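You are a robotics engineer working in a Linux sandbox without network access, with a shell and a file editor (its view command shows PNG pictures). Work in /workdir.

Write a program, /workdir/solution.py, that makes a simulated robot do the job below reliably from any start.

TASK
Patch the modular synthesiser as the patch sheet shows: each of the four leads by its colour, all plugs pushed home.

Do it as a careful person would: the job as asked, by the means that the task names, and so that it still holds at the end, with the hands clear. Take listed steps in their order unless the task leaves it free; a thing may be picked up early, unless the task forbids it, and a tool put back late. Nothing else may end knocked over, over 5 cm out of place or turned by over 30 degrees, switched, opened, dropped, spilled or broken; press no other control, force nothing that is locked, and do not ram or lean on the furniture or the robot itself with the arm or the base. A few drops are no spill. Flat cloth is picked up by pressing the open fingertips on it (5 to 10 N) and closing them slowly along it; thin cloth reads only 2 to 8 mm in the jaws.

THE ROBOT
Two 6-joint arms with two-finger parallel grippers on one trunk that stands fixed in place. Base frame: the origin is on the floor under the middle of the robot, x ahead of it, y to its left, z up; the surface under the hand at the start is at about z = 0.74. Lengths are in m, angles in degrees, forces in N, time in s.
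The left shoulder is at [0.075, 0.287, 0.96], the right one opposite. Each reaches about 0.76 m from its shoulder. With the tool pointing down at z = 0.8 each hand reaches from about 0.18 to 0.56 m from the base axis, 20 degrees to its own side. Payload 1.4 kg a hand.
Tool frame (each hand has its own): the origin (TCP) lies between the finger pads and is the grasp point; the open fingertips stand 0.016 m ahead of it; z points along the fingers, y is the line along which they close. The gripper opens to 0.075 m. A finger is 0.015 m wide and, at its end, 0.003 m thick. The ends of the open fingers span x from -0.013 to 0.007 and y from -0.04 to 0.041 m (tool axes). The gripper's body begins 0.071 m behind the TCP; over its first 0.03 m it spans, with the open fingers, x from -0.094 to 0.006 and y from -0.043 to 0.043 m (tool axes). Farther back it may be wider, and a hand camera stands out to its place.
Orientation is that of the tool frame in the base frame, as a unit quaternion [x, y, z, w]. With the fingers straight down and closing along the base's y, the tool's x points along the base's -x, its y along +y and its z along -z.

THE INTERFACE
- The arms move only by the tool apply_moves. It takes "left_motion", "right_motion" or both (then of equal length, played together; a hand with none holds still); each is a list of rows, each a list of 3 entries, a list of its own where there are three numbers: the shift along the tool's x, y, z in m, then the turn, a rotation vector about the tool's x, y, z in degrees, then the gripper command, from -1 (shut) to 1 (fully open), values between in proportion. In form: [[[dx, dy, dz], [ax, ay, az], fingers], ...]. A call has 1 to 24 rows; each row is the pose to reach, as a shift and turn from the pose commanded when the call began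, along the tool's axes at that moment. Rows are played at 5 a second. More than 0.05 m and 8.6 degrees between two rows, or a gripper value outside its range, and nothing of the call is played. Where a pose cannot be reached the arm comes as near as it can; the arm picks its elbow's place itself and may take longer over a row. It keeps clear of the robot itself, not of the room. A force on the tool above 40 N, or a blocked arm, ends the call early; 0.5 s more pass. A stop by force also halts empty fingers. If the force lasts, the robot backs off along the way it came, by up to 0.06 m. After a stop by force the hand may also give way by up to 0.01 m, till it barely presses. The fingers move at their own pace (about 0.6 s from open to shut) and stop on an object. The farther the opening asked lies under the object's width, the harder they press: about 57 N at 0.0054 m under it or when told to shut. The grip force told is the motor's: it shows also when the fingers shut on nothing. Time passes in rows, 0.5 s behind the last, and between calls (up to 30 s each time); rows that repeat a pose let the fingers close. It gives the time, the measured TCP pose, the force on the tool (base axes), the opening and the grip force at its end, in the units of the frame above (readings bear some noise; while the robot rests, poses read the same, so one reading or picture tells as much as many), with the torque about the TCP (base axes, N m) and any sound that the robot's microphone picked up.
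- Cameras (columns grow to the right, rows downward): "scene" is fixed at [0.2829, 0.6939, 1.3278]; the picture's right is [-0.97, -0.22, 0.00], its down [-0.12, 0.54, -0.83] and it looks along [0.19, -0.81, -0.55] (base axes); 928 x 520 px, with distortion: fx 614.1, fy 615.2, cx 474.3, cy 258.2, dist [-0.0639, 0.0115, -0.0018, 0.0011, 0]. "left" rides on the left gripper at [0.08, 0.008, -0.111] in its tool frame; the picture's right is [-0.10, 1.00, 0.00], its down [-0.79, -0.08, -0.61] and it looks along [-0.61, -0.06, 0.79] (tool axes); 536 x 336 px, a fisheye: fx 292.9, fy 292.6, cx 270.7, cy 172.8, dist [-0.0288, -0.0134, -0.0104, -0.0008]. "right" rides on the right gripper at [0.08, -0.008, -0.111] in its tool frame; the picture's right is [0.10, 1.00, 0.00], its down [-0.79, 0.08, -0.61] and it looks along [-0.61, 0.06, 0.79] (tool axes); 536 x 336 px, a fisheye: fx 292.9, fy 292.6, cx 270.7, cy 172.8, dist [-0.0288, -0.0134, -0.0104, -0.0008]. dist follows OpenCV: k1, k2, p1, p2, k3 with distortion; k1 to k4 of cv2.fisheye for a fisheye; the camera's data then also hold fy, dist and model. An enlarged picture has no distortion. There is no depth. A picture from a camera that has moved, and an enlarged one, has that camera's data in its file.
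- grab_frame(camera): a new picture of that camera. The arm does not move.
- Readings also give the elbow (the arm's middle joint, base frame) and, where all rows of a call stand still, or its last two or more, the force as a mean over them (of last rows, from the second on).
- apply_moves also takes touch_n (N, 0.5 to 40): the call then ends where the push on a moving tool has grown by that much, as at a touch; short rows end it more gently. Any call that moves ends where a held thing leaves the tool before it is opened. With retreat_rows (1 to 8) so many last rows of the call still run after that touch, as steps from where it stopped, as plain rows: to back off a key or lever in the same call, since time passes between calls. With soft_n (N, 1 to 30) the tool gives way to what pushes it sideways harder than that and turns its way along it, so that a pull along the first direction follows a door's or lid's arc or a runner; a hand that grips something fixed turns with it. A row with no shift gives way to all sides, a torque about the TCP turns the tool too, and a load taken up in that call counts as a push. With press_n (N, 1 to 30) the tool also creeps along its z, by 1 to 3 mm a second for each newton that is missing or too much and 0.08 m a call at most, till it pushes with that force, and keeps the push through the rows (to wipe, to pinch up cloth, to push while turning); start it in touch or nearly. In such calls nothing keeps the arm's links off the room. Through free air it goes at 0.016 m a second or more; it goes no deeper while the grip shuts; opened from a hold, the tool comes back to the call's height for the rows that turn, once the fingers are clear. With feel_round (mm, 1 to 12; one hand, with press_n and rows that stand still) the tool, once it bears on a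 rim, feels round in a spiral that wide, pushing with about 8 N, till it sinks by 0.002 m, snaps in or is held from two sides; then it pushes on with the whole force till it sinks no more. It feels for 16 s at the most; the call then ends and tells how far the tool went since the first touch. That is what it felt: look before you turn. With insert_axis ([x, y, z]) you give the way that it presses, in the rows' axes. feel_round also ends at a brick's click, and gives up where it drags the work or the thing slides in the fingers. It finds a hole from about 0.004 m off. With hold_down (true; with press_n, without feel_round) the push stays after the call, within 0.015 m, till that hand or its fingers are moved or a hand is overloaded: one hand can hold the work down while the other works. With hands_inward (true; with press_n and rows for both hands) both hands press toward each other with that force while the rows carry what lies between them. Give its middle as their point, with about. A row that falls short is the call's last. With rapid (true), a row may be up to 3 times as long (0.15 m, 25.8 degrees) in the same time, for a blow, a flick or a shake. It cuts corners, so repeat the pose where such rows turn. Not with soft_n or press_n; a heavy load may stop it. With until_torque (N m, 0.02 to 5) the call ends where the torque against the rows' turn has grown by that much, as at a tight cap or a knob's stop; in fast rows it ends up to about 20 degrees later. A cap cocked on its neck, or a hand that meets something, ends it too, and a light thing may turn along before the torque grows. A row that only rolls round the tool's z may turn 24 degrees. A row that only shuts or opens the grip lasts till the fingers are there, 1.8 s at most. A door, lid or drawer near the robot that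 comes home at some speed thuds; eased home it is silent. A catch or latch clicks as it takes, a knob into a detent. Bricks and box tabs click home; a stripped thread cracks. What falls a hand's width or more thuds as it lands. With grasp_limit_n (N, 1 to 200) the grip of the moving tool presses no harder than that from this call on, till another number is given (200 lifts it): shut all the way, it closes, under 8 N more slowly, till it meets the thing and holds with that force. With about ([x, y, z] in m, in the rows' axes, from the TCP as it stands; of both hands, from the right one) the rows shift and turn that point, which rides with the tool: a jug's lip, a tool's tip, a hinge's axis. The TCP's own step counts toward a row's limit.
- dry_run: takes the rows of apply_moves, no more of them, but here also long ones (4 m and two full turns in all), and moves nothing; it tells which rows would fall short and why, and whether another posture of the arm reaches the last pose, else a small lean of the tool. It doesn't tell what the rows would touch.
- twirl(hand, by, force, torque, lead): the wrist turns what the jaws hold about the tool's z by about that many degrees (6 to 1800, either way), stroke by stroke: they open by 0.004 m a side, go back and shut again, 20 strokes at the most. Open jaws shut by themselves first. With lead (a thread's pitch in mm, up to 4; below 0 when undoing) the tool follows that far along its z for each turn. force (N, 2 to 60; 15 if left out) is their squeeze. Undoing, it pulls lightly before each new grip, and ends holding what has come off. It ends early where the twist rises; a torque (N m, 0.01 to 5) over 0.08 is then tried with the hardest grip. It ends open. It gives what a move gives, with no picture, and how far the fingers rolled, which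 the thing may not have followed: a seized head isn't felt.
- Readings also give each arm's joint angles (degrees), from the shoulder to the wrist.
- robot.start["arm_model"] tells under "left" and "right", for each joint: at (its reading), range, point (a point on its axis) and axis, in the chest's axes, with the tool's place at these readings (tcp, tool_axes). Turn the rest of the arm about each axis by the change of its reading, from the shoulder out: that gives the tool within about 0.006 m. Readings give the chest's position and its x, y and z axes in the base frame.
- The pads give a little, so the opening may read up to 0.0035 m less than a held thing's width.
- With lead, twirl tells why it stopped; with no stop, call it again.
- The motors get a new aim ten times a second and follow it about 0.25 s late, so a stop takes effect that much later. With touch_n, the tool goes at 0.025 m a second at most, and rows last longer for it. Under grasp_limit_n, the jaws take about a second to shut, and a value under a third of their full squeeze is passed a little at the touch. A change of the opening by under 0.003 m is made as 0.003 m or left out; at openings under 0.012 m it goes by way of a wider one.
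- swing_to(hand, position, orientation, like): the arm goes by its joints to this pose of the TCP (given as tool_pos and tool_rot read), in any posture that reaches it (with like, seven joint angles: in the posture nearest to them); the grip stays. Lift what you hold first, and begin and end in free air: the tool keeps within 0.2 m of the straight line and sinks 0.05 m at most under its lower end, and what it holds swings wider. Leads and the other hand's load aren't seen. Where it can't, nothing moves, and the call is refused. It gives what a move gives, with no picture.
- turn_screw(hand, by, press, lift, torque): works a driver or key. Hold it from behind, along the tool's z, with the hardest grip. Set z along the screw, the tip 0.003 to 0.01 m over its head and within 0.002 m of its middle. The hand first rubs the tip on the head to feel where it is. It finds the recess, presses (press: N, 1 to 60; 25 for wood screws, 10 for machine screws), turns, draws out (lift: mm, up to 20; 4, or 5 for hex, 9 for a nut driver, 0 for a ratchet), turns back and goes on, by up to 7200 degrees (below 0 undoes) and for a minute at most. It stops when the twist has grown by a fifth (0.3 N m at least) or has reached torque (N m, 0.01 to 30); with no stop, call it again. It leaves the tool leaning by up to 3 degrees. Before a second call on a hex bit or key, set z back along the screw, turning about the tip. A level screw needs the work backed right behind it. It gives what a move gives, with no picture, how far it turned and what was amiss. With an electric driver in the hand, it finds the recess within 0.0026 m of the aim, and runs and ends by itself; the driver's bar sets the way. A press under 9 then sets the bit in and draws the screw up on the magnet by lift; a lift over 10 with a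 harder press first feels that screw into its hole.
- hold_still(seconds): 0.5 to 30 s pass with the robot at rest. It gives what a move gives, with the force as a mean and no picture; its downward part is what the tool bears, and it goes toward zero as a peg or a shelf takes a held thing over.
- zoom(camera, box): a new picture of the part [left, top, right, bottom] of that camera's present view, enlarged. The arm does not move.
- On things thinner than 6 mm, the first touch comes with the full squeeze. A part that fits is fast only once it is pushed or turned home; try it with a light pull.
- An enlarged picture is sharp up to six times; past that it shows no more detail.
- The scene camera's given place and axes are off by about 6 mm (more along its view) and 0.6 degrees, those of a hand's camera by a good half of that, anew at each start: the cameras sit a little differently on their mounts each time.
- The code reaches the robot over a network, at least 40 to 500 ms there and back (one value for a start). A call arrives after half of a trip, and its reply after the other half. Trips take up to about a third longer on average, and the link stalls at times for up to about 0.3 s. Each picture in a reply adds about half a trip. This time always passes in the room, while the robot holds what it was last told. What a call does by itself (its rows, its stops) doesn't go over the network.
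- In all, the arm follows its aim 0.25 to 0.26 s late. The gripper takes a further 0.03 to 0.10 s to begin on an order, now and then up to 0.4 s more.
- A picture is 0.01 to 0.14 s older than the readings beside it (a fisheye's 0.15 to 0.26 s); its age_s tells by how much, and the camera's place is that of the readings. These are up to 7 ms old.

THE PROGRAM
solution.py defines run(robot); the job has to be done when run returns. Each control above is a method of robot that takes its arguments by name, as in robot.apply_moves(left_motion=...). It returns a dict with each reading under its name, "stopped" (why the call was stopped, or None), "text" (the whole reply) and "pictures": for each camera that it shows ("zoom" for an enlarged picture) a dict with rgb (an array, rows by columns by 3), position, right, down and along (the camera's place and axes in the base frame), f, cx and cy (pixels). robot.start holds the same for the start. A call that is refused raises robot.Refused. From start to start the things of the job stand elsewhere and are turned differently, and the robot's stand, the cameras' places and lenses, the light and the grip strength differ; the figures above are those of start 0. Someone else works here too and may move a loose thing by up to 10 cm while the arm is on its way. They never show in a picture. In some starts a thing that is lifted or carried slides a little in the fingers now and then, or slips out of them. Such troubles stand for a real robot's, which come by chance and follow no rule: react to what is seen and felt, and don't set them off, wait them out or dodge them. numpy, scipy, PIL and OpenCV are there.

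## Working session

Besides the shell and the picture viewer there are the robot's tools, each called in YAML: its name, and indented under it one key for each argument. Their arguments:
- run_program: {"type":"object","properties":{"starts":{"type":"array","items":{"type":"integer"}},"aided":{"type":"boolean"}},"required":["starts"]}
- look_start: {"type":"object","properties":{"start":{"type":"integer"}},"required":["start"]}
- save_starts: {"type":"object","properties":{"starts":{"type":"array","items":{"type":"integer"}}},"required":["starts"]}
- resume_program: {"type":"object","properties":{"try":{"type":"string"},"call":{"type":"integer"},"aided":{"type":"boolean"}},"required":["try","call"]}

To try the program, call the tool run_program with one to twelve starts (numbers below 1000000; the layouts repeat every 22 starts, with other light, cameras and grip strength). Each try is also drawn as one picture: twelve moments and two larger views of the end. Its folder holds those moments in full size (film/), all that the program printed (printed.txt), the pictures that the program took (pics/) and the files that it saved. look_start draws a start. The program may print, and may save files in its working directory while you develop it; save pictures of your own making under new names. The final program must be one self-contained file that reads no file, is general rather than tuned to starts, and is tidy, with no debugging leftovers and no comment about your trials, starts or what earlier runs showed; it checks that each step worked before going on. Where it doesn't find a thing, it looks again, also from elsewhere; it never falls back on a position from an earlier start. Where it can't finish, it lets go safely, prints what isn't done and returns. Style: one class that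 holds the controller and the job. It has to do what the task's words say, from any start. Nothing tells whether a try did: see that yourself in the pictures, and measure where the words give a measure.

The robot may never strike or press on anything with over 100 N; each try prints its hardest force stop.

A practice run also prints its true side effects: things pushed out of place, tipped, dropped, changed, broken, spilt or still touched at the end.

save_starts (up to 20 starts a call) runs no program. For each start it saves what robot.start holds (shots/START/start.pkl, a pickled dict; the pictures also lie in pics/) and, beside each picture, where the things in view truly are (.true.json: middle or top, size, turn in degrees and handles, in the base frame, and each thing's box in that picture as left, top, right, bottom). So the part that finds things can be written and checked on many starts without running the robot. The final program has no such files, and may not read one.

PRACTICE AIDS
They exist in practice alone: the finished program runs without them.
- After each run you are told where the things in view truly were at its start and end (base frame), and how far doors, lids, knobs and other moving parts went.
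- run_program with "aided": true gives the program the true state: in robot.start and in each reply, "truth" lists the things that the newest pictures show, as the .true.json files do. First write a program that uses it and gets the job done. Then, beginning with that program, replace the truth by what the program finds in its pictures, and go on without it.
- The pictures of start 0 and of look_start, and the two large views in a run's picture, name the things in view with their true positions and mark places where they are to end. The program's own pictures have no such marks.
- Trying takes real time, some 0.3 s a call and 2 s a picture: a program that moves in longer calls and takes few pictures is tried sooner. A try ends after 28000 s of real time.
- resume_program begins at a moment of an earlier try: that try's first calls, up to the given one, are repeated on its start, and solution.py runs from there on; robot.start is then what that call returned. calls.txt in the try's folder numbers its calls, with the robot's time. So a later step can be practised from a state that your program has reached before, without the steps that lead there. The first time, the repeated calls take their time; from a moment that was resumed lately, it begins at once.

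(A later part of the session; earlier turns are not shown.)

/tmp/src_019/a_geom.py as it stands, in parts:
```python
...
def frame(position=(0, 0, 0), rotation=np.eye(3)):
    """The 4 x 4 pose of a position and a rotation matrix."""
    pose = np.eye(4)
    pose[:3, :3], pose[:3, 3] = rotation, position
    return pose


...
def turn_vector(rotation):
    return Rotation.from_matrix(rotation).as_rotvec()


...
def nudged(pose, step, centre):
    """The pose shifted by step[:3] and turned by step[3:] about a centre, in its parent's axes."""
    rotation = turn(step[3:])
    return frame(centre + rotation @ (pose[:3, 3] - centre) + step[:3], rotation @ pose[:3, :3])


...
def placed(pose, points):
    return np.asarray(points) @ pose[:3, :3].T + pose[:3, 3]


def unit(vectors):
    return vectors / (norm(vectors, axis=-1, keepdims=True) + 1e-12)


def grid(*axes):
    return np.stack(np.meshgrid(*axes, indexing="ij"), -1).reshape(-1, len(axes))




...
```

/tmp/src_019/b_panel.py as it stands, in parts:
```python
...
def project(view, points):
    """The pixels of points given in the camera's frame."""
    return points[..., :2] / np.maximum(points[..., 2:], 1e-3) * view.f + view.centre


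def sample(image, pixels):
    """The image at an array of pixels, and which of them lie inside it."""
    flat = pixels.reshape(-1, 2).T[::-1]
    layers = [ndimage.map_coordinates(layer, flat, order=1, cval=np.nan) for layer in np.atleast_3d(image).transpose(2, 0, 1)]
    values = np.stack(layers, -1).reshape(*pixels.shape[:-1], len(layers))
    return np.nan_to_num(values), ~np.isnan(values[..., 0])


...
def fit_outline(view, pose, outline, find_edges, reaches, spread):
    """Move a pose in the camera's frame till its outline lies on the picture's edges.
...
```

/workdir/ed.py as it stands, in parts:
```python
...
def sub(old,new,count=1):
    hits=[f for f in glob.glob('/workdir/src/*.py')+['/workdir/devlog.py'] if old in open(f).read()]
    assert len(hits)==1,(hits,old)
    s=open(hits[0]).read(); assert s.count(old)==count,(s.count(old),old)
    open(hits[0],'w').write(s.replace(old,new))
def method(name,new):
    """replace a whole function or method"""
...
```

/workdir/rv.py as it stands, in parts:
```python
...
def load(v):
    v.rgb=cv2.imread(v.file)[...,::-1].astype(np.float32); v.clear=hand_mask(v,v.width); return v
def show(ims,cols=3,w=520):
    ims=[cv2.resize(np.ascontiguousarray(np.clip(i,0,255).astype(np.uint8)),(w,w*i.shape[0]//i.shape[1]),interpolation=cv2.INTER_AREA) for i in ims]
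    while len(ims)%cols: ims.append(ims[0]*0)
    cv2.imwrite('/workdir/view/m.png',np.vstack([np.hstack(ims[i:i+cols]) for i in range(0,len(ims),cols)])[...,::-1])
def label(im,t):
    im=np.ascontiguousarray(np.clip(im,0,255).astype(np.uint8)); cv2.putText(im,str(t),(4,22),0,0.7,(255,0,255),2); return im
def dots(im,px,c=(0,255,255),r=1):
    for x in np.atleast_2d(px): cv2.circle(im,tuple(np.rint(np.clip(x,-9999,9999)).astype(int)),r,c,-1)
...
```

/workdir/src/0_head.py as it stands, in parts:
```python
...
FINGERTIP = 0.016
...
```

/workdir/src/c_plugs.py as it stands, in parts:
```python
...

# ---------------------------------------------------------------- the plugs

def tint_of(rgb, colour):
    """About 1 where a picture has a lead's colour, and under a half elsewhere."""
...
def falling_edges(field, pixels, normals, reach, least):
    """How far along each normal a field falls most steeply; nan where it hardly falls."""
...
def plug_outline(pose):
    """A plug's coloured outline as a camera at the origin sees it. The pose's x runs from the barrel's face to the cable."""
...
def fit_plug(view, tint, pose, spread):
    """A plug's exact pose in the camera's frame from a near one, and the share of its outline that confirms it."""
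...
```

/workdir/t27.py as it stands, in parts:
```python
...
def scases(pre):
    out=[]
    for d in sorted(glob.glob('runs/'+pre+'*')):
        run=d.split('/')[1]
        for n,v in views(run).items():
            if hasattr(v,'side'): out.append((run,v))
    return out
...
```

```bash
cd /workdir && cat build.sh devlog.py ed.py sm.py tc.py rv.py t23.py t27.py
```

```text
#!/bin/bash
# ./build.sh [final | experiment.py]
cd /workdir; cat src/[0a-z]_*.py > solution.py
[ "$1" = final ] || cat devlog.py $1 >> solution.py
python -m py_compile solution.py && wc -l solution.py


# ================================================================ development logging (not in the final file)
import time as _time, pickle as _pickle, functools as _ft, traceback as _tb
np.set_printoptions(suppress=True, linewidth=220, precision=1)
_LOG = open("trace.txt", "w"); _VIEWS = []; _S = SimpleNamespace(n=0, depth=0, truth={}, t0=_time.time())
def _p(*a):
    print("%3d" % _S.n, " " * _S.depth, *a, file=_LOG, flush=True)
def _fmt(v):
    if isinstance(v, np.ndarray) and v.shape == (4, 4): return "<%s h%.0f>" % (v[:3, 3] * 1e3, heading_of(v))
    if isinstance(v, np.ndarray): return str(v * 1e3) if v.size < 7 else "arr"
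    if isinstance(v, (list, tuple)): return "[" + ",".join(_fmt(k) for k in v[:4]) + "]"
    if isinstance(v, float): return "%.4f" % v
    if isinstance(v, (str, bool, int, np.bool_)) or v is None: return str(v)
    return getattr(v, "__name__", "_")
class _Robot:
    def __init__(s, r): s.r = r; s.start = r.start; s.Refused = r.Refused
    def __getattr__(s, name):
        def call(**kw):
            if hasattr(_S, "job"): _STATES[_S.n] = _pickle.dumps({k: v for k, v in vars(_S.job).items() if k not in ("robot", "reading")})
            _S.n += 1; t = _time.time(); m = getattr(s.r, name)(**kw)
            if m.get("truth") is not None: _S.truth = m["truth"]
            if name == "dry_run" and "short" in m["text"]: _p("dry", m["text"][:200])
            if name == "apply_moves":
                hs = [h for h in SIDES if h + "_motion" in kw]
                extra = [l for l in m["text"].split("\n") if not l.startswith(("time", "left_", "right_", "chest", "left joints", "right joints"))]
                _p("mv", "t%.0f r%.1f" % (m["time"], _time.time() - t), len(kw[hs[0] + "_motion"]), *["%s %s %s F%s w%.1f g%.0f" % (h[0], np.array(m[h + "_tool_pos"]) * 1e3,
                   tool_angles(frame(0, Rotation.from_quat(m[h + "_tool_rot"]).as_matrix())), np.array(m[h + "_force"]), m[h + "_width"] * 1e3, m[h + "_finger_force"]) for h in hs], m["stopped"] or "", extra or "")
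            return m
        return call
def _wrap(name, after=None):
    f = getattr(Patcher, name)
    @_ft.wraps(f)
    def g(self, *a, **k):
        if after is None: _p(">", name, *map(_fmt, a))
        _S.depth += 1
        try: r = f(self, *a, **k)
        except Exception as e:
            _S.depth -= 1; _p("!", name, repr(e)); raise
        _S.depth -= 1
        if after: after(self, r, *a)
        elif r is not None: _p("<", name, _fmt(r))
        return r
    setattr(Patcher, name, g)
def _true_plug(colour, near):
    c = [t for t in _S.truth if t["name"] == colour + " patch plug"]
    return min(c, key=lambda t: norm(t["centre"] - near)) if c else None
def _look(self, v, hand, box):
    _VIEWS.append(dict(n=_S.n, hand=hand, f=v.f, centre=v.centre, pose=v.pose, tool=v.tool, width=self.reading[hand + "_width"], held=self.held.get(hand), panel=self.panel, truth=_S.truth, colour=getattr(_S, "colour", None)))
def _held(self, hand):
    H = self.held[hand]
    return "tip in tool %s axis %.1f %.1f" % (placed(H, [-PIN_LENGTH, 0, 0]) * 1e3, np.degrees(np.arctan2(-H[2, 0], -H[0, 0])), np.degrees(np.arcsin(H[1, 0])))
def _inspect(self, r, hand, colour, *a):
    _S.colour = colour; _p("inspect", r, _held(self, hand))
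def _sight(self, r, hand, *a):
    out = ""
    if hand in self.held:
        out = "pitch %.1f " % np.degrees(np.arcsin((inv(self.panel) @ self.pose(hand) @ self.held[hand])[0, 0])) + "tip %s" % (self.tip(hand) * 1e3)
        cen = placed(self.pose(hand) @ self.held[hand], [0.01, 0, 0]); t = _true_plug(getattr(_S, "colour", ""), cen)
        if t: out += " true plug %s tilt %s" % (np.array(t["centre"]) * 1e3, t["tilt"])
    _p("sight", r, _fmt(self.panel), out)
def _near(self, r, hand, colour, *a):
    t = r is not None and _true_plug(colour, middle_of(r))
    _p("plug_near", _fmt(r), "err %s %.0f tilt %.1f true %.0f" % ((placed(r, [0.01, 0, 0]) - t["centre"]) * 1e3, (heading_of(r) - t["yaw"] + 90) % 360 - 180, np.degrees(np.arcsin(r[2, 0])), 90 - t["tilt"]) if t else "")
def _explain(self, r, s):
    _p("explain", r, len(s), {h: np.degrees(e) for h, e in self.joint_error.items()}, {h: (self.mount[h][:3, 3] - self.told_mount[h][:3, 3]) * 1e3 for h in SIDES}, _fmt(self.panel))
_LAG = []
def _lag(self, r, commands, *a):
    for h in commands:
        _LAG.append(dict(n=_S.n, hand=h, cmd=solve(self.arms[h], self.command[h]), read=solve(self.arms[h], self.read_pose(h)), angles=self.angles(h), force=self.reading[h + "_force"],
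                         stopped=self.reading["stopped"], path=[solve(self.arms[h], c) for c in commands[h]], held=h in self.held, tip=self.tip(h) if h in self.held else None))
    for h in commands:
        if h in self.held and -0.025 < self.tip(h)[2] < -0.002 and self.tip(h)[0] > -0.065:
            t = _true_plug(getattr(_S, "colour", ""), self.pose(h)[:3, 3]); _p("   tip", self.tip(h) * 1e3, t and (np.array(t["centre"]) * 1e3, t["tilt"]))
_wrap("play", _lag)
_wrap("look", _look); _wrap("inspect", _inspect); _wrap("sight_panel", _sight); _wrap("follow_panel", _sight); _wrap("plug_near", _near); _wrap("explain", _explain)
for _n in [n for n in vars(Patcher) if not n.startswith("_") and n not in ("look inspect follow_panel sight_panel plug_near explain read_pose angles correction pose as_command reaches play move adjust grip station park first_grasp free_hands track_panel plugging_grasp carrying_grasp upright tip run touch_down way_beside free_spots rows allows waiting bear pressing leaning".split())]: _wrap(_n)
_STATES = {}
_init = Patcher.__init__
def _init2(self, robot):
    _S.job = self; _init(self, robot)
Patcher.__init__ = _init2
def restore(robot, name, n):
    """the job as it stood after call n of a run"""
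    job = Patcher.__new__(Patcher); vars(job).update(_pickle.loads(_pickle.load(open("/workdir/runs/%s/states.pkl" % name, "rb"))[n]))
    job.robot = robot; _S.n = n; _S.job = job; job.reading = robot.hold_still(seconds=0.5); return job
_run = run
def run(robot):
    try: globals().get("experiment", _run)(_Robot(robot))
    except Exception as e: _p(_tb.format_exc()[-600:] if not isinstance(e, RuntimeError) else ""); print("FAILED", repr(e))
    finally:
        _pickle.dump(_VIEWS, open("views.pkl", "wb")); _pickle.dump(_LAG, open("lag.pkl", "wb")); _pickle.dump(_STATES, open("states.pkl", "wb")); print("calls", _S.n, "real %.0f" % (_time.time() - _S.t0))
import glob
def sub(old,new,count=1):
    hits=[f for f in glob.glob('/workdir/src/*.py')+['/workdir/devlog.py'] if old in open(f).read()]
    assert len(hits)==1,(hits,old)
    s=open(hits[0]).read(); assert s.count(old)==count,(s.count(old),old)
    open(hits[0],'w').write(s.replace(old,new))
def method(name,new):
    """replace a whole function or method"""
    import re
    for f in glob.glob('/workdir/src/*.py'):
        s=open(f).read()
        m=re.search(r'^( *)def %s\(.*?(?=^\1def |^\1# ---|^def |^class |^# ---|\Z)'%name,s,re.S|re.M)
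        if m:
            gap=m.group(0)[len(m.group(0).rstrip('\n')):]
            open(f,'w').write(s[:m.start()]+(new.strip('\n')+gap if new.strip() else '')+s[m.end():]); return
    assert 0,name
# summary per run: sm.py RUNPREFIX
import sys,re,glob
for d in sorted(glob.glob(f'/workdir/runs/{sys.argv[1]}*')):
    L=open(d+'/trace.txt').read().split('\n'); print(d.split('/')[-1]); cur=''
    stage='';tilt='';holes=0;F=''
    for l in L:
        w=l.split()
        if len(w)<2: continue
        if '> take_lead' in l:
            if cur: print(cur)
            cur=' %s@%s '%(w[3][0].upper(),w[0])
        elif '> pick' in l: cur+=w[3][0]+('P' if 'plugging' in l else 'C')
        elif '< pick' in l or '< regrip' in l: cur+=' ' if 'True' in l else '! '
        elif '> regrip' in l: cur+='g'
        elif '> seat' in l: holes=0; n=0; cur+='| %s@%s'%(w[3][0],w[0]); tilt=''
        elif '> find_hole' in l: holes+=1
        elif 'sight' in l and 'tilt' in l and holes==1 and '< find_hole' not in cur[-1:] and not tilt: tilt=l.split('tilt')[1].strip()
        elif '> push_home' in l: cur+=' t%s h%d e%s'%(tilt,holes,w[4]); n=0
        elif ' stage ' in l: n+=1; stage='%s/%s'%(w[2],w[3])
        elif '< push_home' in l: cur+=' n%d %s %s'%(n,stage,'ok' if 'True' in l else 'NO')
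        elif '< gap_under' in l: cur+=' g%.1f '%(float(w[3])*1e3)
        elif w[1]=='!': cur+=' [%s %s] '%(w[0],' '.join(w[2:])[:70]) if ' '.join(w[3:])[:40] not in cur[-90:] else ''
        elif w[1]=='mv' and ('blocked' in l or 'force on' in l.lower() or 'exceed' in l): cur+=' STOP@%s '%w[0]
        if 'thud' in l: cur+=' THUD@%s '%w[0]
    print(cur)
# compact trace: tc.py RUN pattern|number [lines]
import sys,re,glob
d=sorted(glob.glob(f'/workdir/runs/{sys.argv[1]}*'))[-1]; L=open(d+'/trace.txt').read().split('\n')
a=sys.argv[2]; i=next(i for i,l in enumerate(L) if (l.split()[:1] and l.split()[0].isdigit() and int(l.split()[0])>=int(a) if a.isdigit() else re.search(a,l)))
out=[]
for l in L[i:]:
    l=re.sub(r' +',' ',l).replace('[ ','[').replace(' ]',']').replace('hand out of reach, approached as far as the arm can','OOR').strip()
    l=re.sub(r"'stops so far: [^']*',? ?",'',l).replace('[]','').replace('. ',' ').replace('.]',']')
    l=re.sub(r'mv t\d+ r[\d.]+ ','',l); l=re.sub(r'sight True <[^>]*>','S',l).replace('true plug ','T').replace('array','').replace(' tip in tool','')
    l=l.replace('the arm would meet the other arm','ARM').replace('hand would fall short','short')
    if ' dry ' in l: l=l[:70]
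    if re.match(r'\d+ tip ',l) and out: out[-1]=re.sub(r' [lr] \[[^\]]*\]','',out[-1],count=1)+' '+l.split(' ',1)[1].replace(',',''); continue
    out.append(l[:220])
print('\n'.join(out[:int(sys.argv[3]) if len(sys.argv)>3 else 999]))
# load the views of a run, in order, with their images
exec(open('/workdir/tv.py').read())
import json
def run_dir(run): return sorted(glob.glob(f'/workdir/runs/{run}*'))[-1]
def views(run):
    d=run_dir(run); V=pickle.load(open(d+'/views.pkl','rb'))
    fs=sorted(glob.glob(d+'/pics/*_zoom.png'),key=lambda f:int(f.split('/')[-1].split('_')[0]))
    fs=fs[len(fs)-len(V):]
    out={}
    for m,f in zip(V,fs):
        m['file']=f; out[m['n']]=SimpleNamespace(**m)
    return out
def load(v):
    v.rgb=cv2.imread(v.file)[...,::-1].astype(np.float32); v.clear=hand_mask(v,v.width); return v
def show(ims,cols=3,w=520):
    ims=[cv2.resize(np.ascontiguousarray(np.clip(i,0,255).astype(np.uint8)),(w,w*i.shape[0]//i.shape[1]),interpolation=cv2.INTER_AREA) for i in ims]
    while len(ims)%cols: ims.append(ims[0]*0)
    cv2.imwrite('/workdir/view/m.png',np.vstack([np.hstack(ims[i:i+cols]) for i in range(0,len(ims),cols)])[...,::-1])
def label(im,t):
    im=np.ascontiguousarray(np.clip(im,0,255).astype(np.uint8)); cv2.putText(im,str(t),(4,22),0,0.7,(255,0,255),2); return im
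def dots(im,px,c=(0,255,255),r=1):
    for x in np.atleast_2d(px): cv2.circle(im,tuple(np.rint(np.clip(x,-9999,9999)).astype(int)),r,c,-1)
if __name__=='__main__' and sys.argv[0].endswith('rv.py'):
    V=views(sys.argv[1]); ns=[]
    for a in sys.argv[4:]:
        lo,hi=map(int,a.split('-')) if '-' in a else (int(a),int(a)); ns+=[n for n in V if lo<=n<=hi]
    show([label(load(V[n]).rgb,f'{n} {V[n].hand}') for n in ns],int(sys.argv[2]),int(sys.argv[3])); print(ns)
exec(open('rv.py').read().split("if __name__")[0])
V=views(sys.argv[1])
for n,v in V.items():
    if int(sys.argv[2])<=n<=int(sys.argv[3]): print(n,v.hand,[(np.array(t['centre'])*1e3,t['tilt'],t['yaw']+90,t['foot_top_z']) for t in v.truth if t['name']==(sys.argv[4] if len(sys.argv)>4 else 'red')+' patch plug'])
exec(open('rv.py').read().split("if __name__")[0])
def scases(pre):
    out=[]
    for d in sorted(glob.glob('runs/'+pre+'*')):
        run=d.split('/')[1]
        for n,v in views(run).items():
            if hasattr(v,'side'): out.append((run,v))
    return out
if __name__=='__main__':
    ims=[]
    for run,v in scases('022')[::3]+[c for c in scases('022_start111')]:
        load(v); tool,held,c=v.side; g=inv(v.pose)@tool@held; im=label(v.rgb,f'{run[-3:]} {v.n}'); dots(im,project(v,plug_outline(g)[0]),(255,0,255),2); ims.append(im)
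    print(len(ims),im.shape); show(ims[:10]+ims[-2:],4,300)
```

```bash
cd /workdir && python t27.py && cat tv.py | head -20
```

```text
12 (536, 536, 3)
import pickle,glob,time,sys
exec(''.join(open(f).read() for f in sorted(glob.glob('/workdir/src/[0a-e]*.py'))))
np.set_printoptions(suppress=True,linewidth=200,precision=3)
def mkview(pic,state=None,hand=None):
    v=SimpleNamespace(rgb=pic['rgb'].astype(np.float32),f=pic['f'],centre=np.array([pic['cx'],pic['cy']]))
    R=Rotation.from_matrix(np.array([pic['right'],pic['down'],pic['along']]).T).as_matrix()
    v.pose=frame(pic['position'],R)
    if hand in('left','right'):
        v.T=frame(state[hand+'_tool_pos'],Rotation.from_quat(state[hand+'_tool_rot']).as_matrix())
        v.tool=inv(v.pose)@v.T
        v.clear=hand_mask(v,state[hand+'_width'])
    else: v.clear=np.ones(v.rgb.shape[:2],np.float32)
    return v
SY={5:(0.565,0.130,-3.0),6:(0.548,0.047,4.2),19:(0.523,-0.122,-3.0),14:(0.521,-0.0725,-1.4)}
```

View /workdir/view/m.png

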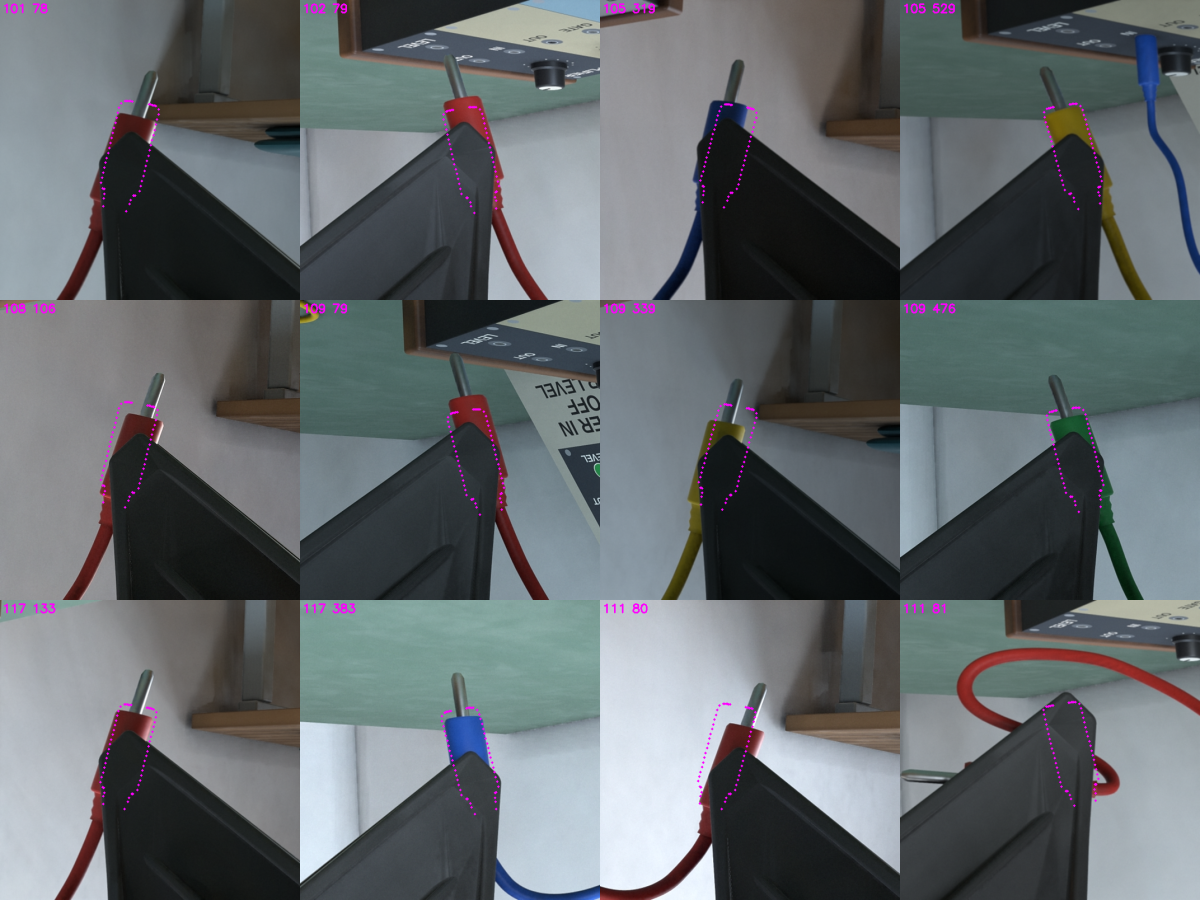

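```bash
cd /workdir && python sm.py 022 | cut -c1-330; python - <<'E'
exec(open('t27.py').read().split("if __name__=='__main__'")[0].replace('"if __name__"','"if __n"+"ame__"'))
run,v=scases('022')[0]
print([t for t in v.truth if 'plug' in t['name']][:2])
print(len(scases('022')))
E
```

```text
022_start101
 R@20 rC g lC g | r@80 t2 h1 e0 n2 16/0 ok| l@107 t5 h1 e0 n1 12/0 ok g0.0 
 B@141 lC  [169 pull_free RuntimeError('the lead does not come out from under the synt]  [173 lay_down RuntimeError('the left hand did not get where it was sent')] 
022_start102
 R@20 rC g lC g | r@80 t2 h1 e0 n14 22/3.5 ok| l@119 t6 h1 e0 n34 29/-3.5 NO [241 seat RuntimeError('a red plug does not go into its jack')] 
022_start105
 R@20 lC g rC g | l@80 t4 h1 e0 n8 19/-2.0 ok g4.5 | r@113 t5 h3 e0 n2 16/0 ok g0.4 
 B@180 lC! rC lP rC! rC! rC g! rC g | l@321 t2 h1 e0 n14 22/3.5 ok g4.5 | r@360 t7 h1 e0 n3 19/0.0 ok
 Y@392 rC lP rC g! rC g! rC g | r@530 t8 h1 e0 n3 19/0.0 ok g-0.1 | l@568 t1 h1 e0 n2 16/0 ok g4.3 
 G@595 rP lC! lC g | l@672 t6 h1 e0 STOP@703  n16 22/-3.5 NO t6 h5 e0 n3 19/0.0 ok g3.7 | r@789 t1 h1 e0 n2 16/0 ok
022_start106
 R@20 rC g! rC g lP  STOP@101  [101 bring_lead RuntimeError('the left hand did not get where it was sent')] 
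022_start108
 R@20 rC g! rP lC g | r@108 t1 h1 e0 n1 12/0 ok g1.0 | l@134 [136 seat RuntimeError('the panel is not where it was')] 
022_start109
 R@20 rC g lC g | r@80 t1 h1 e0 n2 16/0 ok| l@115 t6 h1 e0 n2 16/0 ok g0.0 
 B@146 lC g rC g | l@200 t1 h1 e0 n2 16/0 ok g0.1 | r@233 t5 h1 e0 n3 19/0.0 ok
 Y@269 rC lP rC g | r@341 t6 h1 e0 n3 19/0.0 ok g3.2 | l@371 t0 h1 e0 n3 19/0.0 ok g0.1 
 G@397 rC g! rP lC g | l@477 t1 h1 e0 n7 19/0.0 ok g-0.1 | r@509 t5 h1 e0 n3 19/0.0 ok g0.3 
022_start111
 R@20 rC g lC g | r@82 t70 h1 e0 n34 29/-3.5 NO t70 h2 e0 STOP@173  n24 26/-3.5 NO [178 aim RuntimeError('the right hand did not get where it was sent')]  STOP@181 
022_start117
 R@20 lC rP lC g! lC g | r@135 t1 h1 e0 n7 19/0.0 ok g-0.0 | l@171 t4 h1 e0 n2 16/0 ok
 B@196 rC  [217 set_down RuntimeError('the right hand did not get where it was sent')] 
 B@224 rC g! rC g! rC g! rC! rC g lC g | r@384 t6 h1 e0 n4 19/2.0 ok g-0.1 | l@417 t2 h1 e0 n2 16/0 ok
 Y@442 lC! lC! lC! lC! lC! lC!  [496 take_plug RuntimeError('the left hand got no hold of a yellow plug')] 
 Y@499 rC! rC! rC! rC! rC! rC!  [577 take_plug RuntimeError('the right hand got no hold of a yellow plug')]  [580 patch_lead RuntimeError('gave up')] 
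[{'name': 'red patch plug', 'centre': [0.387, 0.162, 0.871], 'size': [0.011, 0.011, 0.048], 'yaw': -92.0, 'tilt': 14, 'foot_top_z': [0.846, 0.896]}, {'name': 'red patch plug', 'centre': [0.392, 0.033, 0.862], 'size': [0.011, 0.011, 0.048], 'yaw': -46.0, 'tilt': 11, 'foot_top_z': [0.837, 0.887]}]
28
```

```bash
cd /workdir && cat > t28.py <<'E'
exec(open('t27.py').read().split("if __name__=='__main__'")[0])
F=np.array([[0.006,0,0.016],[-0.0065,0,0.016],[0.006,0.0033,0.016],[-0.0065,0.0033,0.016],[0.006,0,-0.03],[0.006,0.0115,-0.03],[-0.0533,0,-0.03],[-0.0533,0.0115,-0.03]])
ims=[]
for run,v in scases('022')[:6]:
    load(v); tool,held,c=v.side; T=inv(v.pose)@tool; im=label(v.rgb,f'{run[-3:]} {v.n}')
    eye=inv(T)[:3,3]; print(eye)
    for s in (1,-1):
        P=project(v,placed(T,(F+[0,0.005,0])*[1,s,1])); cv2.polylines(im,[cv2.convexHull(P.astype(np.int32))],True,(255,255,0) if s*eye[1]>0 else (0,255,255),1)
    dots(im,project(v,plug_outline(T@held)[0]),(255,0,255),2); ims.append(im)
show(ims,3,400)
E
python t28.py
```

```text
[ 0.008 -0.227 -0.025]
[ 0.008  0.238 -0.029]
[ 0.011 -0.241 -0.029]
[ 0.006  0.234 -0.027]
[ 0.007 -0.237 -0.025]
[ 0.006  0.23  -0.019]
```

View /workdir/view/m.png

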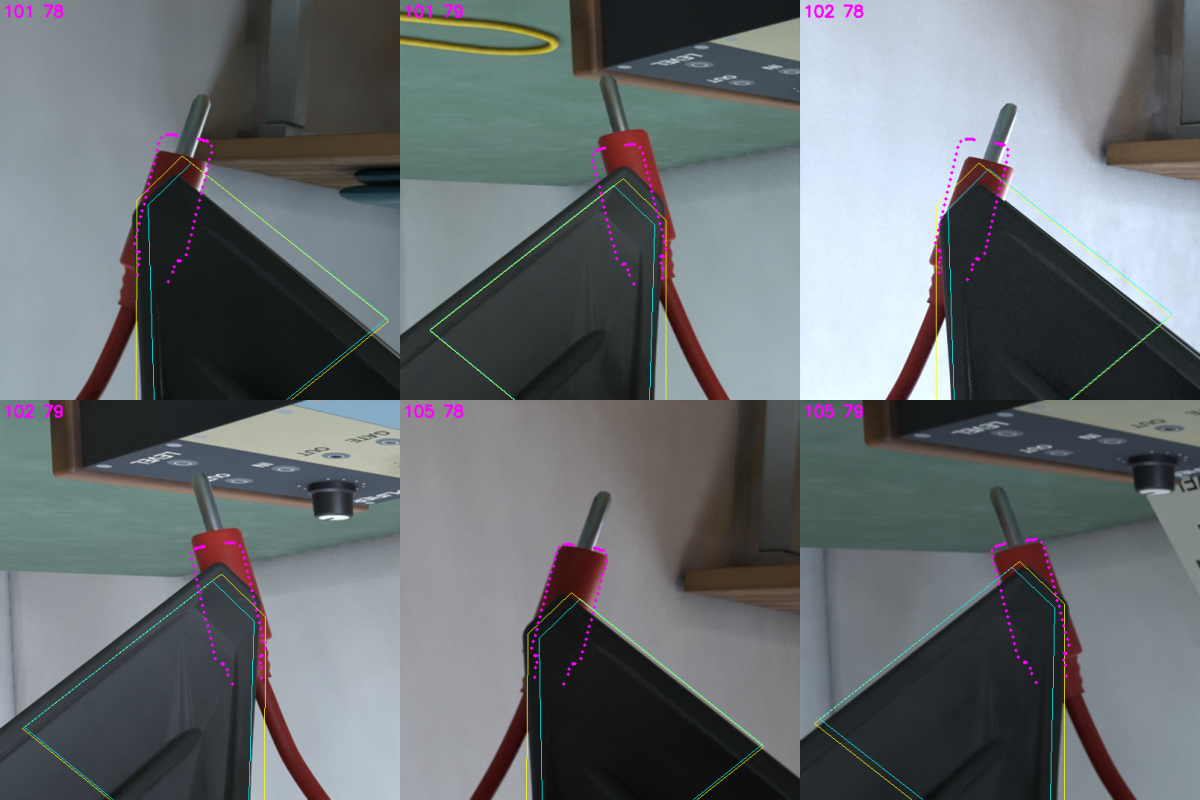

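```bash
cd /workdir && cat > /tmp/p.py <<'E'
from ed import *
sub('''# ---------------------------------------------------------------- the plugs
''','''def fit_profile(view, tool):
    """A shut hand's pose in the frame of a camera that sees it from the side, and the pixels that its fingers cover."""
    far = -np.sign(inv(tool)[1, 3])
    straight = [[0.006, 0, z, 1, 0, 0] for z in np.linspace(-0.03, 0.004, 24)]
    slanted = [[-0.0065 - 1.017 * back, far * (0.0083 + 0.178 * back), FINGERTIP - back, -0.7, 0, 0.71] for back in np.linspace(0.006, 0.03, 24)]
    points, outward = np.split(np.array(straight + slanted), 2, axis=1)
    dark = -np.log(cv2.GaussianBlur(view.rgb.max(2), (0, 0), 1.5) + 10)
    shifts = grid(np.arange(-0.01, 0.0101, 0.0005), [0], np.arange(-0.01, 0.0101, 0.0005))
    inside, outside = (sample(dark, project(view, placed(tool, points + gap * outward + shifts[:, None])))[0][..., 0] for gap in (-0.0007, 0.0007))
    guess = tool @ frame(shifts[np.argmax(np.clip(inside - outside, -0.2, 0.4).sum(1))])

    def outline(trial):
        return placed(trial, points), (outward @ trial[:3, :3].T, trial[:3, 1])

    def find_edges(pixels, normals, reach):
        return falling_edges(dark, pixels, normals, reach, 0.06)

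    tool, seen = fit_outline(view, guess, outline, find_edges, (6, 4, 3), [0.005, 0.0005, 0.005, 0.001, 0.02, 0.001])
    corners = np.array([[0.0066, 0.007, 0.0168], [-0.0072, 0.007, 0.0168], [-0.0072, -0.005, 0.0168], [0.0066, 0, -0.07], [-0.095, -0.005, -0.07]])
    cover = cv2.convexHull(project(view, placed(tool, corners * [1, -far, 1])).astype(np.int32))
    return tool, cv2.fillConvexPoly(np.zeros(dark.shape, np.uint8), cover, 1) > 0, seen.reshape(2, -1).mean(1).min()


# ---------------------------------------------------------------- the plugs
''')
E
PYTHONPATH=. python /tmp/p.py
cat > t28.py <<'E'
exec(open('t27.py').read().split("if __name__=='__main__'")[0])
ims=[]
def ang(H): return np.degrees(np.arctan2(-H[2,0],-H[0,0]))
for run,v in scases('022'):
    load(v); tool,held,c=v.side; T0=inv(v.pose)@tool; im=label(v.rgb,f'{run[-3:]} {v.n}')
    T,cover,q=fit_profile(v,T0)
    tint=np.where(cover,np.nan,tint_of(v.rgb,c))
    fits=[fit_plug(v,tint,T@nudged(held,[0,0,0,0,a,0],placed(held,[0.008,0,0])),[0.004,1e-4,0.003,1e-4,0.15,1e-3]) for a in np.radians([0,8,-8,16,-16])]
    P,share=max(fits,key=lambda f:f[1]); H=inv(T)@P
    t=min([t for t in v.truth if t['name']==c+' patch plug'],key=lambda t:norm(t['centre']-tool[:3,3]))
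    tl=lambda M: np.degrees(np.arccos(M[2,0]))
    d=inv(held)@H
    print(run[-3:],v.n,v.hand[0],'q%.2f'%q,'rot %.1f'%np.degrees(turn_vector((inv(T0)@T)[:3,:3]))[1],'share %.2f'%share,'held %.1f side %.1f'%(ang(held),ang(H)),'tip',(placed(d,[-0.014,0,0])*1e3+[14,0,0]).round(1),'tilt prior %.1f side %.1f true %d'%(tl(tool@held),tl(tool@H),t['tilt']))
    im[cover]//=2; dots(im,project(v,plug_outline(P)[0]),(255,0,255),2); ims.append(im[60:460,68:468])
show(ims[:24:2],4,300)
E
python t28.py
```

```text
101 78 r q0.92 rot -0.2 share 0.00 held 30.8 side 30.8 tip [ 0.  0. -0.] tilt prior 9.4 side 9.4 true 14
101 79 l q0.96 rot -0.2 share 0.38 held 30.9 side 29.1 tip [ 2.  -0.   2.3] tilt prior 9.6 side 11.4 true 11
102 78 r q0.92 rot -0.8 share 0.24 held 30.9 side 15.0 tip [ 1.6 -0.   6.2] tilt prior 9.5 side 25.5 true 15
102 79 l q0.96 rot -0.0 share 0.38 held 31.0 side 28.4 tip [ 1.7 -0.   2.7] tilt prior 9.4 side 12.0 true 12
105 78 r q0.79 rot -0.4 share 0.19 held 30.5 side 23.0 tip [1.1 0.  3.3] tilt prior 10.0 side 17.5 true 14
105 79 l q0.67 rot -0.3 share 0.24 held 30.5 side 27.8 tip [ 1.2  0.  -0.2] tilt prior 9.9 side 12.6 true 15
105 319 r q0.92 rot -0.8 share 0.21 held 30.1 side 14.1 tip [1.7 0.  6.7] tilt prior 10.2 side 26.2 true 8
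105 320 l q0.79 rot -0.4 share 0.22 held 30.7 side 17.7 tip [-3.3  0.   7.5] tilt prior 10.8 side 23.8 true 16
105 528 r q0.96 rot -1.0 share 0.31 held 29.3 side 28.1 tip [1.9 0.  1.9] tilt prior 11.6 side 12.8 true 12
105 529 l q0.67 rot -0.4 share 0.22 held 30.8 side 16.0 tip [1.5 0.  7.4] tilt prior 10.6 side 25.4 true 17
105 670 r q0.92 rot -0.8 share 0.26 held 30.5 side 21.1 tip [ 0.9 -0.   3.2] tilt prior 10.0 side 19.4 true 16
105 671 l q0.62 rot -0.1 share 0.34 held 28.8 side 28.7 tip [1.4 0.  0.3] tilt prior 11.4 side 11.5 true 11
108 106 r q1.00 rot -0.3 share 0.19 held 30.7 side 30.3 tip [1.7 0.  0.1] tilt prior 9.9 side 10.3 true 14
108 107 l q1.00 rot -0.3 share 0.36 held 28.2 side 11.4 tip [1.5 0.  5.9] tilt prior 12.2 side 29.1 true 12
109 78 r q0.75 rot -0.5 share 0.21 held 31.0 side 17.7 tip [ 1.5 -0.   6.9] tilt prior 9.3 side 22.7 true 14
109 79 l q0.71 rot -0.7 share 0.41 held 30.3 side 28.2 tip [1.7 0.  1.8] tilt prior 10.3 side 12.5 true 12
109 198 r q0.71 rot 0.1 share 0.50 held 30.7 side 29.5 tip [ 1.2 -0.   1.4] tilt prior 9.5 side 10.8 true 11
109 199 l q0.79 rot -0.4 share 0.34 held 31.2 side 25.2 tip [1.6 0.  4.2] tilt prior 9.3 side 15.3 true 15
109 339 r q0.62 rot -0.3 share 0.33 held 29.2 side 29.5 tip [ 1.5 -0.   0.6] tilt prior 11.0 side 10.8 true 10
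109 340 l q0.75 rot -0.6 share 0.26 held 30.8 side 15.0 tip [1.5 0.  6.8] tilt prior 9.5 side 25.2 true 16
109 475 r q0.71 rot 0.2 share 0.45 held 29.6 side 26.8 tip [ 1.1 -0.   1.8] tilt prior 10.6 side 13.4 true 12
109 476 l q0.71 rot -0.5 share 0.33 held 30.1 side 24.6 tip [1.3 0.  3.8] tilt prior 10.5 side 16.0 true 15
111 80 r q0.62 rot -0.1 share 0.38 held 30.0 side 25.4 tip [ 1.4 -0.   3.6] tilt prior 10.6 side 15.2 true 14
111 81 l q0.83 rot 0.0 share 0.22 held 30.3 side 47.2 tip [-8.2  0.  -8.6] tilt prior 9.9 side 6.9 true 80
117 133 r q0.92 rot -0.6 share 0.16 held 30.4 side 14.3 tip [ 1.5 -0.   6.1] tilt prior 10.1 side 26.1 true 14
117 134 l q1.00 rot -0.5 share 0.22 held 28.4 side 13.2 tip [ 2.1 -0.   6.4] tilt prior 12.0 side 27.2 true 11
117 382 r q0.88 rot -0.5 share 0.40 held 30.4 side 27.1 tip [ 1.5 -0.   2.2] tilt prior 10.4 side 13.8 true 12
117 383 l q0.83 rot -0.6 share 0.31 held 29.8 side 12.3 tip [ 2.  -0.   5.8] tilt prior 10.4 side 27.9 true 5
```

View /workdir/view/m.png

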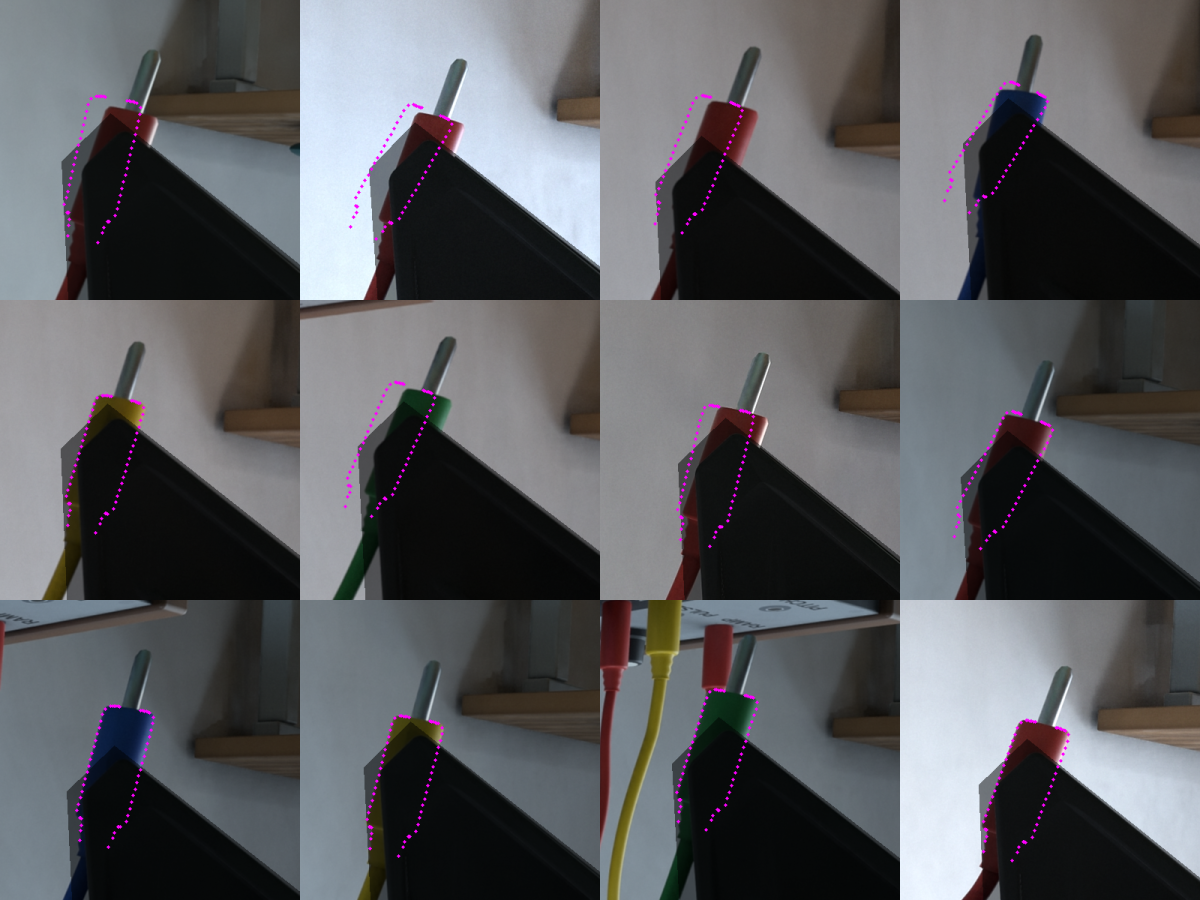

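```bash
cd /workdir && cat > t29.py <<'E'
exec(open('t27.py').read().split("if __name__=='__main__'")[0])
ims=[]
for run,v in scases('022'):
    if (run[-3:],v.n) not in (('111',81),('102',79),('117',383),('105',78)): continue
    load(v); tool,held,c=v.side; T0=inv(v.pose)@tool
    T,cover,q=fit_profile(v,T0)
    xs=np.arange(-0.035,0.015,0.0001); zs=np.arange(0.025,-0.025,-0.0001)
    P=np.stack([*np.meshgrid(xs,[0],zs,indexing='ij')],-1)[:,0].transpose(1,0,2)
    im=np.ascontiguousarray(np.clip((sample(v.rgb,project(v,placed(T,P)))[0]/255)**0.6*255,0,255).astype(np.uint8))
    for k in range(0,500,50):
        im[k,::3]=(255,255,0); im[::3,k]=(255,255,0)
    ims.append(im)
show(ims,2,500)
E
python t29.py
```

```text
(no output)
```

View /workdir/view/m.png

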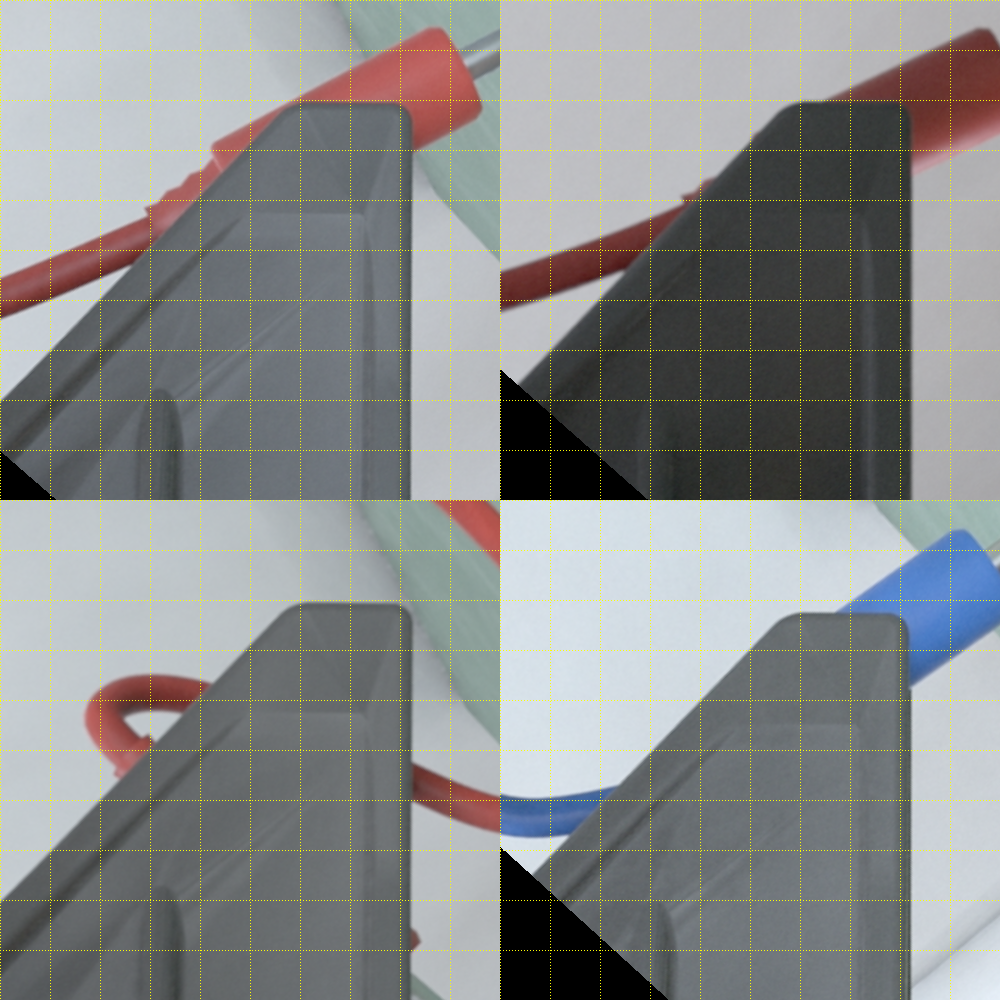

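```bash
cd /workdir && cat > /tmp/p.py <<'E'
from ed import *
method('fit_profile','''
def fit_profile(view, tool):
    """A shut hand's pose in the frame of a camera that sees it from the side, and the pixels that its fingers cover."""
    corners = np.array([[0.0062, 1, -0.03], [0.0062, 1, FINGERTIP], [-0.0065, 1, FINGERTIP], [-0.0515, 1, -0.03]])
    corners[:, 1] = 0.0065 * np.sign(inv(tool)[1, 3])
    points = np.linspace(corners[:-1], corners[1:], 22, axis=1)[:, 3:-3].reshape(-1, 3)
    outward = np.repeat(unit(np.cross([0, 1, 0], np.diff(corners, axis=0))), 16, 0)
    dark = -np.log(cv2.GaussianBlur(view.rgb.max(2), (0, 0), 1.5) + 10)
    shifts = grid(np.arange(-0.012, 0.0121, 0.0005), [0], np.arange(-0.012, 0.0121, 0.0005))
    inside, outside = (sample(dark, project(view, placed(tool, points + gap * outward + shifts[:, None])))[0][..., 0]
                       for gap in (-0.0007, 0.0007))
    guess = tool @ frame(shifts[np.argmax(np.clip(inside - outside, -0.2, 0.4).sum(1))])

    def outline(trial):
        return placed(trial, points), (outward @ trial[:3, :3].T, trial[:3, 1])

    def find_edges(pixels, normals, reach):
        return falling_edges(dark, pixels, normals, reach, 0.06)

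    tool, seen = fit_outline(view, guess, outline, find_edges, (6, 4, 3), [0.005, 0.0005, 0.005, 0.001, 0.01, 0.001])
    cover = cv2.fillConvexPoly(np.zeros(dark.shape, np.uint8), project(view, placed(tool, corners)).astype(np.int32), 1)
    return tool, cover > 0, seen.mean()
''')
E
PYTHONPATH=. python /tmp/p.py; sed -i 's/nudged(held,\[0,0,0,0,a,0\],placed(held,\[0.008,0,0\]))/held@frame([0,0,a])/; s/np.radians(\[0,8,-8,16,-16\])/(0,0.002,-0.002)/' t28.py; python t28.py
```

```text
101 78 r q0.67 rot -0.0 share 0.47 held 30.8 side 26.2 tip [ 0.6 -0.   2.2] tilt prior 9.4 side 14.0 true 14
101 79 l q0.67 rot -0.0 share 0.62 held 30.9 side 29.1 tip [ 0.4  0.  -0.2] tilt prior 9.6 side 11.4 true 11
102 78 r q0.65 rot -0.1 share 0.50 held 30.9 side 24.9 tip [0.8 0.  3.1] tilt prior 9.5 side 15.5 true 15
102 79 l q0.54 rot -0.1 share 0.64 held 31.0 side 28.1 tip [ 1.3 -0.   0.2] tilt prior 9.4 side 12.3 true 12
105 78 r q0.67 rot -0.2 share 0.50 held 30.5 side 26.7 tip [ 0.5 -0.   3.3] tilt prior 10.0 side 13.7 true 14
105 79 l q0.67 rot -0.1 share 0.50 held 30.5 side 25.2 tip [0.6 0.  2.7] tilt prior 9.9 side 15.2 true 15
105 319 r q0.67 rot -0.1 share 0.38 held 30.1 side 31.9 tip [ 0.9 -0.  -0.5] tilt prior 10.2 side 8.4 true 8
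105 320 l q0.67 rot -0.2 share 0.26 held 30.7 side 29.4 tip [-2.2 -0.   1.6] tilt prior 10.8 side 12.0 true 16
105 528 r q0.38 rot -0.2 share 0.60 held 29.3 side 28.6 tip [ 0.2 -0.  -1.4] tilt prior 11.6 side 12.3 true 12
105 529 l q0.69 rot -0.2 share 0.53 held 30.8 side 24.2 tip [0.5 0.  3.4] tilt prior 10.6 side 17.2 true 17
105 670 r q0.67 rot -0.2 share 0.47 held 30.5 side 24.4 tip [ 0.5 -0.   3.9] tilt prior 10.0 side 16.1 true 16
105 671 l q0.69 rot -0.0 share 0.55 held 28.8 side 28.9 tip [ 0.7  0.  -0.8] tilt prior 11.4 side 11.3 true 11
108 106 r q0.50 rot -0.0 share 0.57 held 30.7 side 26.4 tip [1.8 0.  1.2] tilt prior 9.9 side 14.2 true 14
108 107 l q0.56 rot -0.1 share 0.59 held 28.2 side 28.5 tip [ 1.8 -0.  -1.7] tilt prior 12.2 side 12.0 true 12
109 78 r q0.67 rot -0.2 share 0.59 held 31.0 side 25.7 tip [0.5 0.  2.6] tilt prior 9.3 side 14.6 true 14
109 79 l q0.40 rot -0.0 share 0.64 held 30.3 side 28.7 tip [ 1.5  0.  -0.5] tilt prior 10.3 side 11.9 true 12
109 198 r q0.69 rot 0.1 share 0.57 held 30.7 side 29.1 tip [ 0.2 -0.   0.1] tilt prior 9.5 side 11.2 true 11
109 199 l q0.48 rot -0.0 share 0.31 held 31.2 side 27.7 tip [-3.1 -0.   1.4] tilt prior 9.3 side 12.8 true 15
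109 339 r q0.69 rot -0.1 share 0.55 held 29.2 side 29.4 tip [ 0.6  0.  -1.1] tilt prior 11.0 side 10.8 true 10
109 340 l q0.69 rot -0.1 share 0.55 held 30.8 side 23.5 tip [0.6 0.  4.1] tilt prior 9.5 side 16.8 true 16
109 475 r q0.69 rot 0.2 share 0.62 held 29.6 side 27.9 tip [ 0.1 -0.  -0.1] tilt prior 10.6 side 12.3 true 12
109 476 l q0.67 rot -0.2 share 0.55 held 30.1 side 25.2 tip [ 0.5 -0.   2.5] tilt prior 10.5 side 15.4 true 15
111 80 r q0.67 rot -0.0 share 0.59 held 30.0 side 25.6 tip [ 0.5 -0.   2. ] tilt prior 10.6 side 15.0 true 14
111 81 l q0.62 rot 0.0 share 0.00 held 30.3 side 30.3 tip [ 0.5 -0.  -0. ] tilt prior 9.9 side 9.9 true 80
117 133 r q0.67 rot -0.2 share 0.55 held 30.4 side 26.5 tip [ 0.6 -0.   1.9] tilt prior 10.1 side 13.9 true 14
117 134 l q0.42 rot -0.0 share 0.57 held 28.4 side 29.3 tip [ 1.8  0.  -1.8] tilt prior 12.0 side 11.1 true 11
117 382 r q0.54 rot -0.2 share 0.62 held 30.4 side 28.4 tip [-0.4 -0.  -1.2] tilt prior 10.4 side 12.4 true 12
117 383 l q0.67 rot -0.2 share 0.50 held 29.8 side 35.3 tip [ 1.3  0.  -1.5] tilt prior 10.4 side 5.0 true 5
```

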